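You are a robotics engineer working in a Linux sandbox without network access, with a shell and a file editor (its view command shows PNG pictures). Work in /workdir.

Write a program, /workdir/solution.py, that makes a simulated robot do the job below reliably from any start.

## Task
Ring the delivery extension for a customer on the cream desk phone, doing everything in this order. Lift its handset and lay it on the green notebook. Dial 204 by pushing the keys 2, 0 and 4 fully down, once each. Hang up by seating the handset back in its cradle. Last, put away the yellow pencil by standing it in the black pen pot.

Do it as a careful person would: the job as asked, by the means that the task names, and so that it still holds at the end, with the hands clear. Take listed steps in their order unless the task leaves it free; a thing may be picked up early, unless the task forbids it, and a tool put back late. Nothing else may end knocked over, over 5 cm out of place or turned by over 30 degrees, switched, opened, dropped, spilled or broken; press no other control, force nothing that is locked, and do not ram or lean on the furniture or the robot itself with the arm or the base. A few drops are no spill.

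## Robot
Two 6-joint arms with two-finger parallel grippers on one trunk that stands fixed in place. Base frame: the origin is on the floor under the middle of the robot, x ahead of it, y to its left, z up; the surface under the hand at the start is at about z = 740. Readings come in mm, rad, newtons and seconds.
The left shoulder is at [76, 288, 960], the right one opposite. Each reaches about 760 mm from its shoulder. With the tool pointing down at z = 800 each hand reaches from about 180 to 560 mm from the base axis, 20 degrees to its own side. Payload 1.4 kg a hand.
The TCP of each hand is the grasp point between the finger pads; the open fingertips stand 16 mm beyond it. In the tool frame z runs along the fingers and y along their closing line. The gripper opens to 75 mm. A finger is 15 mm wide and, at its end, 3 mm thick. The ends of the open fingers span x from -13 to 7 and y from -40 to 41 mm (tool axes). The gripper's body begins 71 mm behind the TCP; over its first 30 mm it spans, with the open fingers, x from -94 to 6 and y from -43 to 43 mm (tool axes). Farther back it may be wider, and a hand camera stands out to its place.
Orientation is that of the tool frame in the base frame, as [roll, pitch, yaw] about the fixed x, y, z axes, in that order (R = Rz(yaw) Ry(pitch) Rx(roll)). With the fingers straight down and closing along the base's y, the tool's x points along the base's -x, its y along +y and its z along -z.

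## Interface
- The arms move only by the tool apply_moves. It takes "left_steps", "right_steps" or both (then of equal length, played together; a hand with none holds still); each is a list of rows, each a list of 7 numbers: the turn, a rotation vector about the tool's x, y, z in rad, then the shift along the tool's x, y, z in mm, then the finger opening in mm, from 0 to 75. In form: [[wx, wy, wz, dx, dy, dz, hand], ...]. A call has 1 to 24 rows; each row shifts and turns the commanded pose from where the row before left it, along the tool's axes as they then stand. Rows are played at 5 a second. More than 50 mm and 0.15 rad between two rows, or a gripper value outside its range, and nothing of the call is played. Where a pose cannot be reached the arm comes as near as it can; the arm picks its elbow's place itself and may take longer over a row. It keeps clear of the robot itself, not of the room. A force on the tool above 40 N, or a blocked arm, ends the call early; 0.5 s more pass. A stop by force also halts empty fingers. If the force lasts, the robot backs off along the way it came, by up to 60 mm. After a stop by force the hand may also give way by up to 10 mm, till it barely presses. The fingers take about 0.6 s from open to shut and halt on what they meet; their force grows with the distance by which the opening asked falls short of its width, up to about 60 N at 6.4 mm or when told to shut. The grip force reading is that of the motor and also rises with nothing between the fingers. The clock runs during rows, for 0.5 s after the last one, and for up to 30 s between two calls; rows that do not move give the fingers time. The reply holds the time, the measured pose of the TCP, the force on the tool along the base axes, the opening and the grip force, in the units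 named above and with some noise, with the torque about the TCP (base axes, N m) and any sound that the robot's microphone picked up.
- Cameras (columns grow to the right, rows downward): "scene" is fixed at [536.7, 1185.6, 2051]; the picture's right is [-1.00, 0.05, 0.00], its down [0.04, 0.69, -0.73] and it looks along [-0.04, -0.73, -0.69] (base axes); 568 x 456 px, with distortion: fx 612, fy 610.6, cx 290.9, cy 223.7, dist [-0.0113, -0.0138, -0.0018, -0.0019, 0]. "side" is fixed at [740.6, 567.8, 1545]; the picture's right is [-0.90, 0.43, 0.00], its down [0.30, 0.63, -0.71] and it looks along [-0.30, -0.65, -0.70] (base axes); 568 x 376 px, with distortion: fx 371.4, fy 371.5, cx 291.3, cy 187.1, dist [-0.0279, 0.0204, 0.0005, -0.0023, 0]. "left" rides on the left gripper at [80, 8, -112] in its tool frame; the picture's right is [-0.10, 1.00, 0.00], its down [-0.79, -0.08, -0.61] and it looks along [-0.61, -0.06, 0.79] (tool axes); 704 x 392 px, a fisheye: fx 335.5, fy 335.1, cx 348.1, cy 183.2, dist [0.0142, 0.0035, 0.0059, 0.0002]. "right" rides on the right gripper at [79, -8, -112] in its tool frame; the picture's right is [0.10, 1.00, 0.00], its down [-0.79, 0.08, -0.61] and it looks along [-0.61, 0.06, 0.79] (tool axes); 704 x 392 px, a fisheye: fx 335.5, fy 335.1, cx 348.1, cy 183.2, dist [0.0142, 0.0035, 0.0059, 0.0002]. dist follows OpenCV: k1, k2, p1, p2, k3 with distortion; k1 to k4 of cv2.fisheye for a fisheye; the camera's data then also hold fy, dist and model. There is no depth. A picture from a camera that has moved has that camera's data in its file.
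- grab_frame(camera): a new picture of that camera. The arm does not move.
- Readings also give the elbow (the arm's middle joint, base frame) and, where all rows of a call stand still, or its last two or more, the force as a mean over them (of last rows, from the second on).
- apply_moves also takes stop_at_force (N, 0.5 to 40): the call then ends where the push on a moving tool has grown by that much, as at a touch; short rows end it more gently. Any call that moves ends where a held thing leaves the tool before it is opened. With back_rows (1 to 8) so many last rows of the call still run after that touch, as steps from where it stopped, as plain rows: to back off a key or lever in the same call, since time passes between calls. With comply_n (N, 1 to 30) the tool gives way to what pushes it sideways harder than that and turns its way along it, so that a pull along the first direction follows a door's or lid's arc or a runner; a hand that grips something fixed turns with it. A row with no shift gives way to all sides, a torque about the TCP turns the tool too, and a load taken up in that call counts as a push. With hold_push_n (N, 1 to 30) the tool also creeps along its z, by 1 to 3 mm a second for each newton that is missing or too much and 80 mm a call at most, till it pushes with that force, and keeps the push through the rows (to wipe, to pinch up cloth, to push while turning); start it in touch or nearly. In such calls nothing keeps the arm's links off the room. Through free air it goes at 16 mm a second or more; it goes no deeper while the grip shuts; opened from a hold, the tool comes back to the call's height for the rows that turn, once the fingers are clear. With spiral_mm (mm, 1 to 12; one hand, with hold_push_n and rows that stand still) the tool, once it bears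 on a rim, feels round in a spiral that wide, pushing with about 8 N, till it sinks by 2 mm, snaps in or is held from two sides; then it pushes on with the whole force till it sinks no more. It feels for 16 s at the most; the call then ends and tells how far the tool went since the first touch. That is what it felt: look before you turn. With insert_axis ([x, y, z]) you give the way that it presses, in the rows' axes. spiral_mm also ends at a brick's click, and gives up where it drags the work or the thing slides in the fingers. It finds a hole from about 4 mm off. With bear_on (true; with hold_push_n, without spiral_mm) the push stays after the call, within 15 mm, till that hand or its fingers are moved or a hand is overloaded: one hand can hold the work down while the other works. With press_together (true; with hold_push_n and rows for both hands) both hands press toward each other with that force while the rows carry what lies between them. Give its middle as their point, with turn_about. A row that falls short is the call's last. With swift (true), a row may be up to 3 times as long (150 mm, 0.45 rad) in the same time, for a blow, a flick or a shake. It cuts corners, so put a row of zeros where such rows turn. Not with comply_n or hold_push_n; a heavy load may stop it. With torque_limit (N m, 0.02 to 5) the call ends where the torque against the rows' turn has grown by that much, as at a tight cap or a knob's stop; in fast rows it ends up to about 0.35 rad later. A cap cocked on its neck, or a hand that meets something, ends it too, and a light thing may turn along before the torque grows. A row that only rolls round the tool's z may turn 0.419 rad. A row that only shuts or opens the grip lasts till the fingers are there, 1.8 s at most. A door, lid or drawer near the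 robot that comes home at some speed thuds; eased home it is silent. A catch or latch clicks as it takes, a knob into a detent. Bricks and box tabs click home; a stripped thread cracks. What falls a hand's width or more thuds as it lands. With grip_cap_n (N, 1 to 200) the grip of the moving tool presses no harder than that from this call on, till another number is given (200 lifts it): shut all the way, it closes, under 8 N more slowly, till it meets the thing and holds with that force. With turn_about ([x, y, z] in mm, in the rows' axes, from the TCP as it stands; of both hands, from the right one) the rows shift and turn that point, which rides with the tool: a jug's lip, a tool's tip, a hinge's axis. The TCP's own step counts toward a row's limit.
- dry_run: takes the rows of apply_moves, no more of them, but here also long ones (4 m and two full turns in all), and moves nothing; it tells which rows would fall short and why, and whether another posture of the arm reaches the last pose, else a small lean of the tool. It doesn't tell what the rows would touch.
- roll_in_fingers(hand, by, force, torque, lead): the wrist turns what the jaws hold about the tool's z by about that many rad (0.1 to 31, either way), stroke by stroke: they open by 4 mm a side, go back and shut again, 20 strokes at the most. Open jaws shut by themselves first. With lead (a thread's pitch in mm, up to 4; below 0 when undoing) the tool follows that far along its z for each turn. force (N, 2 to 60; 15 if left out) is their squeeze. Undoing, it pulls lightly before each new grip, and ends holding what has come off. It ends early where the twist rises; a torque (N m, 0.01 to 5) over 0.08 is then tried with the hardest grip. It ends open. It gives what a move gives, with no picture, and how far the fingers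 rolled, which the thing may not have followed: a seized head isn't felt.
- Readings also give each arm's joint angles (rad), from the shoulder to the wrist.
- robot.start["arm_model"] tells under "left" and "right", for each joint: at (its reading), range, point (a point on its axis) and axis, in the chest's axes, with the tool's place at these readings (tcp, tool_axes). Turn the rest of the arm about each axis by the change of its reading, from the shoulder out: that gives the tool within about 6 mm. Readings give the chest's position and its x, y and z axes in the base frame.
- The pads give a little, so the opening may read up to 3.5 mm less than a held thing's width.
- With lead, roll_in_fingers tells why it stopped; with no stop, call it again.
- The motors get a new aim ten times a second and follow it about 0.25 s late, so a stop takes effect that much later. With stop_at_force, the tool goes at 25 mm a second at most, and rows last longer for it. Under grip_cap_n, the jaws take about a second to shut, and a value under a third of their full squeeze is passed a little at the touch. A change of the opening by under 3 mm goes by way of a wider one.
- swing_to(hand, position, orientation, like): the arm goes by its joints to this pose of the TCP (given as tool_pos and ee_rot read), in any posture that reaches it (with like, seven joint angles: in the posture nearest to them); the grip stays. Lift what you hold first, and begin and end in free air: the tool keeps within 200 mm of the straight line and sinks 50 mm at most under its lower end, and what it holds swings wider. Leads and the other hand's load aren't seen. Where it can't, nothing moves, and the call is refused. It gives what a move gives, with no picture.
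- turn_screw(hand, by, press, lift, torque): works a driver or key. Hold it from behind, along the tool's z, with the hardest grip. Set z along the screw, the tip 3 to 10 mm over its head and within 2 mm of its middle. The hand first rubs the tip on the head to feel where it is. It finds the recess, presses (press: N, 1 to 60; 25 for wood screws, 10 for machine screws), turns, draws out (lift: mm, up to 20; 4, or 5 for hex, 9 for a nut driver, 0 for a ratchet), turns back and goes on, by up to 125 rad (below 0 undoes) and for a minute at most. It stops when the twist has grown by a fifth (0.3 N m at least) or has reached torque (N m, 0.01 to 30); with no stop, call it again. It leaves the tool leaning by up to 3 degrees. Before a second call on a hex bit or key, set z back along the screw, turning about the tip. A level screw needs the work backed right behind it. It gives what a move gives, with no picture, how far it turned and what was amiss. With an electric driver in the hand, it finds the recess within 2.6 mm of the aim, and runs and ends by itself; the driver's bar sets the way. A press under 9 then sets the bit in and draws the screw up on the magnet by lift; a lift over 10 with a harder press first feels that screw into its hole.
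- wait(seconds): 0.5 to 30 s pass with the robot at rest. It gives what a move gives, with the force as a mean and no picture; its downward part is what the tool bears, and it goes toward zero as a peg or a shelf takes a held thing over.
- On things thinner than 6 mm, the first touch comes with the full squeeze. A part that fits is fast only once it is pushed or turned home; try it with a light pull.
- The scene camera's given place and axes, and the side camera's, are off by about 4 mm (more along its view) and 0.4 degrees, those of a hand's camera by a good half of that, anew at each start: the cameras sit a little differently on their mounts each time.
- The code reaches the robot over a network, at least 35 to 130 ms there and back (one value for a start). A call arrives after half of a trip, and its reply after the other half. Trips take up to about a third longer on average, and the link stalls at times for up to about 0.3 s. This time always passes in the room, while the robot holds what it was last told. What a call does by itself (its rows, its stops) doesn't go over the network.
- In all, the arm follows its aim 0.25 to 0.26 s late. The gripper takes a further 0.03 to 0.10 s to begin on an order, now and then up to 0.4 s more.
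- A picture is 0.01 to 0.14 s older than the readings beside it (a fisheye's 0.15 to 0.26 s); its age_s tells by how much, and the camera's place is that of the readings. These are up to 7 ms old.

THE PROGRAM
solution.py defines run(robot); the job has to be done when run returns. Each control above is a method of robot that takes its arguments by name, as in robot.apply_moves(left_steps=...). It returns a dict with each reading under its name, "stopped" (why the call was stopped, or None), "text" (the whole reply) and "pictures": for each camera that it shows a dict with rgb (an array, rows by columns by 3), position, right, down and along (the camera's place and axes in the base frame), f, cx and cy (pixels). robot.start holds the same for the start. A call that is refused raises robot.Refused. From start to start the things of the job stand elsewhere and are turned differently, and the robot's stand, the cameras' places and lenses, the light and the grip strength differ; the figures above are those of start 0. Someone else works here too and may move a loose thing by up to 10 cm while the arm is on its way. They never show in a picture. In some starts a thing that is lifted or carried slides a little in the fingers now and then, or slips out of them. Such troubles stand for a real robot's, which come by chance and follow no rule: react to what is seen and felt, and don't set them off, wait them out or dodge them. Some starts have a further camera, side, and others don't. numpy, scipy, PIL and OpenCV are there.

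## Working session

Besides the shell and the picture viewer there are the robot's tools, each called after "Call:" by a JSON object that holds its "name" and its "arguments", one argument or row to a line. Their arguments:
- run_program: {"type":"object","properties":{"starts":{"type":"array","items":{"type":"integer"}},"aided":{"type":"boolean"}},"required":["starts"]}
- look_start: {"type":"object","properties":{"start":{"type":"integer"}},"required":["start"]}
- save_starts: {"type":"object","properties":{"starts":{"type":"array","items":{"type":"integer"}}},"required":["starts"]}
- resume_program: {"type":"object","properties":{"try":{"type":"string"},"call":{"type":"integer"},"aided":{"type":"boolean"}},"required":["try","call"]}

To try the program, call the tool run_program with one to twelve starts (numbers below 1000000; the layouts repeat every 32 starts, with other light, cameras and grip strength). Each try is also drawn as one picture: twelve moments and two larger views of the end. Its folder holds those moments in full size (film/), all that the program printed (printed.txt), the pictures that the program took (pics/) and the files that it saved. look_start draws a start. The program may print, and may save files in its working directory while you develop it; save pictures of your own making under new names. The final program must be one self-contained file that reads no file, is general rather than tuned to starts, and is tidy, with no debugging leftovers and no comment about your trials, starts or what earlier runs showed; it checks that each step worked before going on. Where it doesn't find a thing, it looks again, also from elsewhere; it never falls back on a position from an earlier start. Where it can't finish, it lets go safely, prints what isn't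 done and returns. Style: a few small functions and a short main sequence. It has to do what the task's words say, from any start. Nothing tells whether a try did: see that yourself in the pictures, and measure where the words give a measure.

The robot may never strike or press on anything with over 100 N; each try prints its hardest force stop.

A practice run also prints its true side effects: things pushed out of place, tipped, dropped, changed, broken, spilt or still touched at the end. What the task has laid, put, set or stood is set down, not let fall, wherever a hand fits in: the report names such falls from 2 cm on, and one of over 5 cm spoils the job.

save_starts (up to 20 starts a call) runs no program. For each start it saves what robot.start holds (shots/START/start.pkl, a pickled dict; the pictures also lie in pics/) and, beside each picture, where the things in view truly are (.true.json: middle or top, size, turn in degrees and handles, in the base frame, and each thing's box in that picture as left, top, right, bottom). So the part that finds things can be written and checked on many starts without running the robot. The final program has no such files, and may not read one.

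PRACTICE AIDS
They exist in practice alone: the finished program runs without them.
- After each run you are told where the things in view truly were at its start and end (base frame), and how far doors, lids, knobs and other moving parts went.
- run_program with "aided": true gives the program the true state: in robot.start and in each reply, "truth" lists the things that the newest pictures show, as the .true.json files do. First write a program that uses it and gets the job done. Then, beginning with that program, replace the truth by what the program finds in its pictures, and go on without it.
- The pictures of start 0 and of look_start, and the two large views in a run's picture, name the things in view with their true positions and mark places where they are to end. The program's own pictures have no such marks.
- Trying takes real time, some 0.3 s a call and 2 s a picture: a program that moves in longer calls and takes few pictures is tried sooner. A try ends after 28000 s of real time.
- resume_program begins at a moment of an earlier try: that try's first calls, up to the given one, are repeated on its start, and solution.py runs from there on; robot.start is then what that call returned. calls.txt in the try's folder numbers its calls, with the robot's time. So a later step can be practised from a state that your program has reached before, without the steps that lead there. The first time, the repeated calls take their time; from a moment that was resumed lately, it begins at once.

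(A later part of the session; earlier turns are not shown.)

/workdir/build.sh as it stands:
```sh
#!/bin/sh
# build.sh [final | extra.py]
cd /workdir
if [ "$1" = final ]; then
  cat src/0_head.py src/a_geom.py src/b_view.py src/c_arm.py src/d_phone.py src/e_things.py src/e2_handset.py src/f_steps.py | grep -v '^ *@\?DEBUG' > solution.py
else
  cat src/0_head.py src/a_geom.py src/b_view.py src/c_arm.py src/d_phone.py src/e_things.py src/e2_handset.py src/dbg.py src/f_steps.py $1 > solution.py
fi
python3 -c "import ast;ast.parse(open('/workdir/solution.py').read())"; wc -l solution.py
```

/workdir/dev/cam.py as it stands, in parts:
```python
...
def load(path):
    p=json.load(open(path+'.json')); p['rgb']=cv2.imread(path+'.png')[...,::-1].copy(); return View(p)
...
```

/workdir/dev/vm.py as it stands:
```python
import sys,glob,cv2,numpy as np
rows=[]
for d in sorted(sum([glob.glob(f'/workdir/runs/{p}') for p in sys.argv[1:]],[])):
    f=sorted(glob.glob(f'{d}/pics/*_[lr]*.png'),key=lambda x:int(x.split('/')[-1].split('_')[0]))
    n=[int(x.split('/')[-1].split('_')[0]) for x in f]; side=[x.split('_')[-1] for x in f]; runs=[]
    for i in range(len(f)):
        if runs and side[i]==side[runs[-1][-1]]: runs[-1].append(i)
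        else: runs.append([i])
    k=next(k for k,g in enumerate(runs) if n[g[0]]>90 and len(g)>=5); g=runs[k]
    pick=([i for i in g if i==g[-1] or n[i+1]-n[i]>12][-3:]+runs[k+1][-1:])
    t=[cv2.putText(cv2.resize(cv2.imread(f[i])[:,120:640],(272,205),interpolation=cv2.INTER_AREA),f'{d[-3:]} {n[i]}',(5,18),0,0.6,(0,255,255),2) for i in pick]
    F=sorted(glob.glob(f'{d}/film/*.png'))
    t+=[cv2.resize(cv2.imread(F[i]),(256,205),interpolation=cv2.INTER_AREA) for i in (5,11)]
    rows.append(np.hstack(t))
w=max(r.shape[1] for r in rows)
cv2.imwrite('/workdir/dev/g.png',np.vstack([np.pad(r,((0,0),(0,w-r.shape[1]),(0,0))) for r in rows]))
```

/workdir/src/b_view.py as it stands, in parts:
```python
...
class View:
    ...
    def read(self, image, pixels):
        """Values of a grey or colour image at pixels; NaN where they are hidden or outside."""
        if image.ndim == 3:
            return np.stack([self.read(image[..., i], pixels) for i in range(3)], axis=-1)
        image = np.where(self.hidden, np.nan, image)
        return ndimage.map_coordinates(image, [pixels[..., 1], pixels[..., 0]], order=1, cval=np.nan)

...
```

View /workdir/dev/g.png

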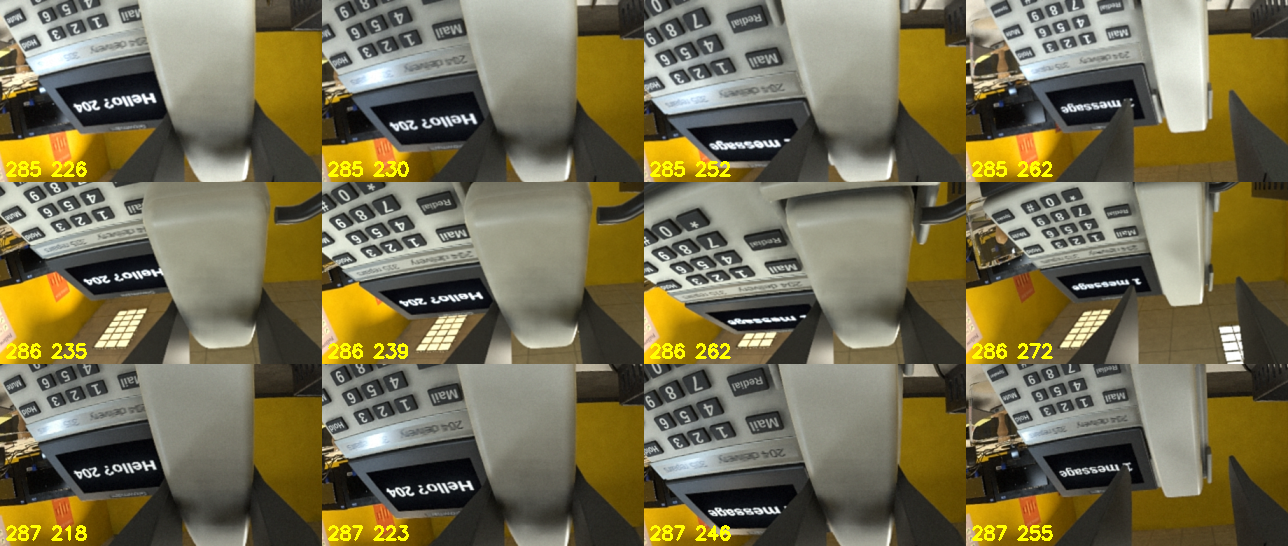

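```bash
cd /workdir; python3 - <<'E'
import glob,cv2,numpy as np,re,pickle
R=sorted(glob.glob('runs/022_*')+glob.glob('runs/024_*'))[:22]; T=[]
B=['225','226','227','229','234','235','237','238','240','241','243']
for r in sorted(R,key=lambda r:r[-3:] not in B):
    t=open(r+'/debug.txt').read().split('===== hang_up')[-1].split('===== stow')[0]
    n=int(re.findall(r'\[(\d+)\] touch',t)[0])
    L=pickle.load(open(r+'/log.pkl','rb')); v=[v for v in L['views'] if v['n']<=n][-1]
    im=cv2.resize(v['picture']['rgb'][80:260,40:360,::-1],(240,135),interpolation=cv2.INTER_AREA)[::-1,::-1]
    T.append(cv2.putText(im.copy(),r[-3:]+(' B' if r[-3:] in B else ''),(3,14),0,0.5,(0,255,255),2))
T+=[np.zeros_like(T[0])]*(-len(T)%6)
cv2.imwrite('dev/g.png',np.vstack([np.hstack(T[i:i+6]) for i in range(0,len(T),6)]))
E
sed -n '228,262p' runs/057_start285/calls.txt | awk '{printf "%s:%s ",$1,$2}'
```

```text
228:237.8 229:238.9 230:239.0 231:240.3 232:241.6 233:244.8 234:246.6 235:246.6 236:249.1 237:250.1 238:250.2 239:251.8 240:253.0 241:253.0 242:254.9 243:256.0 244:256.1 245:258.0 246:260.8 247:262.1 248:263.1 249:264.0 250:265.0 251:266.0 252:267.0 253:267.1 254:269.0 255:270.1 256:270.1 257:271.7 258:272.7 259:273.4 260:274.2 261:275.0 262:275.8 
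```

View /workdir/dev/g.png

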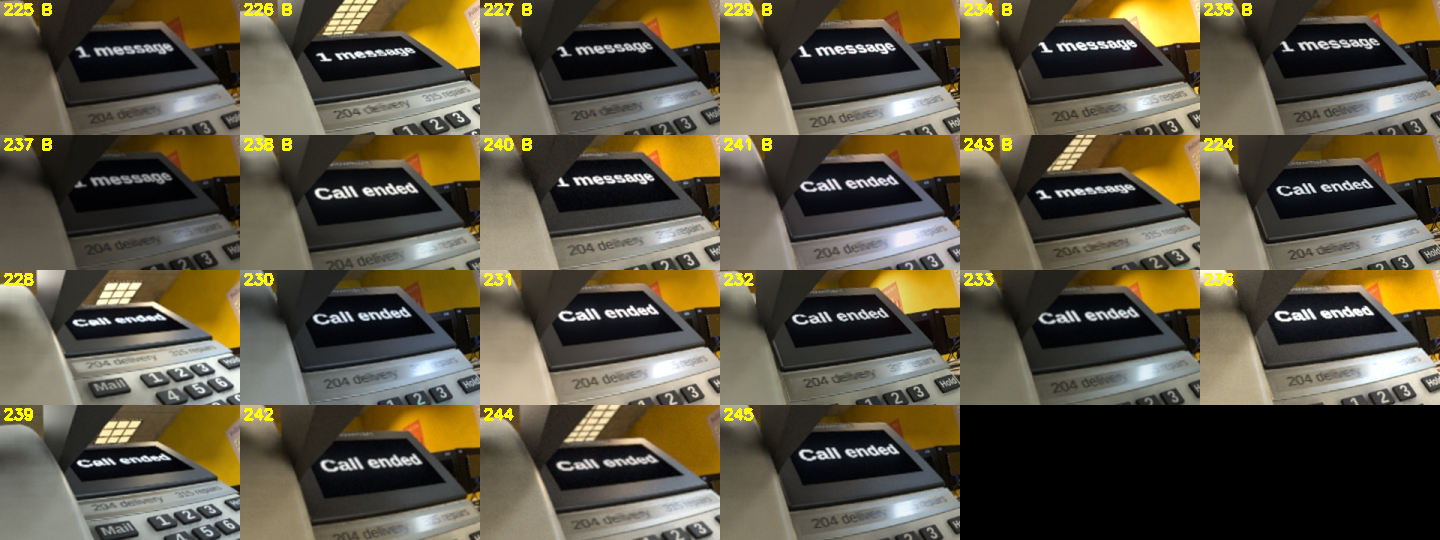

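```bash
cd /workdir; cp dev/src_v8/*.py src/; ./build.sh final; cmp solution.py dev/final_v8.py && echo same-as-v8; grep -n 'DEBUG\|open(\|pickle\|imwrite' solution.py | head
```

```text
1165 solution.py
same-as-v8
```

Call:
{"name": "run_program", "arguments": {
  "starts": [288]
}}

```text
start 288: the program ran to its end; ended at 329 s after 311 calls; force stops 0; side effects: none; picture: runs/058_start288/film.png
truly, at the start (base frame, mm): coaching phone handset middle [681.0, 89.0, 856.0], turned -90.0 degrees; notebook middle [371.0, 176.0, 746.0], turned 111.0 degrees; coaching phone two key middle [676.0, -14.0, 823.0], slid to 0.0 (shut 0.0, open 2.0); coaching phone zero key middle [641.0, -14.0, 780.0], slid to 0.0 (shut 0.0, open 2.0); coaching phone four key middle [665.0, 7.0, 809.0], slid to 0.0 (shut 0.0, open 2.0); coaching phone cradle top [696.0, 89.0, 844.0], turned -90.0 degrees; pencil middle [350.0, -91.0, 743.0], turned -180.0 degrees; pen pot middle [400.0, -248.0, 787.0], turned 180.0 degrees; ballpoint middle [412.0, -270.0, 805.0], turned -90.0 degrees; ballpoint middle [412.0, -226.0, 805.0], turned -90.0 degrees; sponge middle [560.0, -310.0, 756.0]; mug middle [590.0, -170.0, 787.0], turned 20.0 degrees; ticket card middle [570.0, -480.0, 740.0], turned -87.0 degrees; ink pad middle [714.0, -320.0, 748.0], turned -90.0 degrees; coaching phone speaker key middle [641.0, -69.0, 780.0], slid to 0.0 (shut 0.0, open 2.0); coaching phone mute key middle [658.0, -69.0, 801.0], slid to 0.0 (shut 0.0, open 2.0)
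truly, at the end (base frame, mm): coaching phone handset middle [681.0, 93.0, 856.0], turned -90.0 degrees; notebook middle [371.0, 176.0, 746.0], turned 111.0 degrees; coaching phone two key middle [677.0, -13.0, 823.0], slid to 0.0 (shut 0.0, open 2.0); coaching phone zero key middle [641.0, -13.0, 780.0], slid to 0.0 (shut 0.0, open 2.0); coaching phone four key middle [665.0, 8.0, 809.0], slid to 0.0 (shut 0.0, open 2.0); coaching phone cradle top [697.0, 89.0, 844.0], turned -90.0 degrees; pencil middle [422.0, -252.0, 818.0], turned 145.0 degrees; pen pot middle [402.0, -248.0, 787.0], turned -180.0 degrees; ballpoint middle [415.0, -270.0, 805.0], turned -90.0 degrees; ballpoint middle [415.0, -226.0, 805.0], turned -90.0 degrees; sponge middle [560.0, -310.0, 756.0]; mug middle [590.0, -170.0, 787.0], turned 20.0 degrees
truly, parts that move: coaching phone two key slides from 0 (shut) to 2 (open) mm: 0 at the start, 0 to 1.5 on the way, 0 at the end; coaching phone zero key slides from 0 (shut) to 2 (open) mm: 0 at the start, 0 to 1.5 on the way, 0 at the end; coaching phone four key slides from 0 (shut) to 2 (open) mm: 0 at the start, 0 to 1.5 on the way, 0 at the end; coaching phone speaker key slides from 0 (shut) to 2 (open) mm: 0 at the start, 0 to 0 on the way, 0 at the end; coaching phone mute key slides from 0 (shut) to 2 (open) mm: 0 at the start, 0 to 0 on the way, 0 at the end; coaching phone redial key slides from 0 (shut) to 2 (open) mm: 0 at the start, 0 to 0 on the way, 0 at the end; coaching phone star key slides from 0 (shut) to 2 (open) mm: 0 at the start, 0 to 0 on the way, 0 at the end; coaching phone seven key slides from 0 (shut) to 2 (open) mm: 0 at the start, 0 to 0 on the way, 0 at the end
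```

```bash
cd /workdir; cat runs/058_*/printed.txt; python3 dev/vm.py '058_*'; cmp solution.py runs/058_start288/solution.py && echo same
```

```text
same
```

View /workdir/dev/g.png

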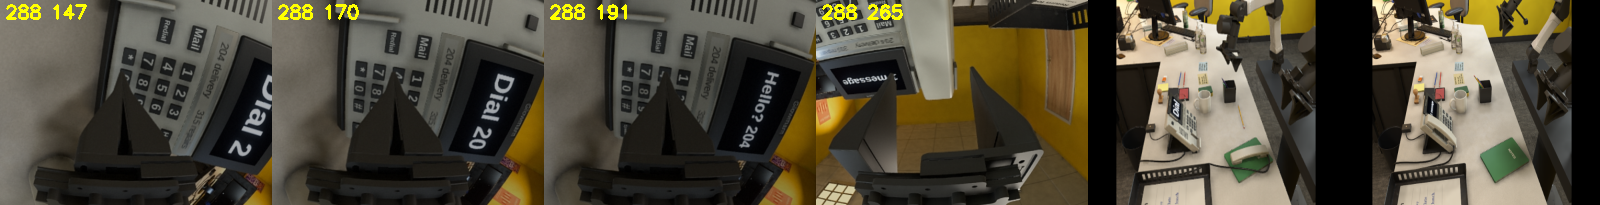

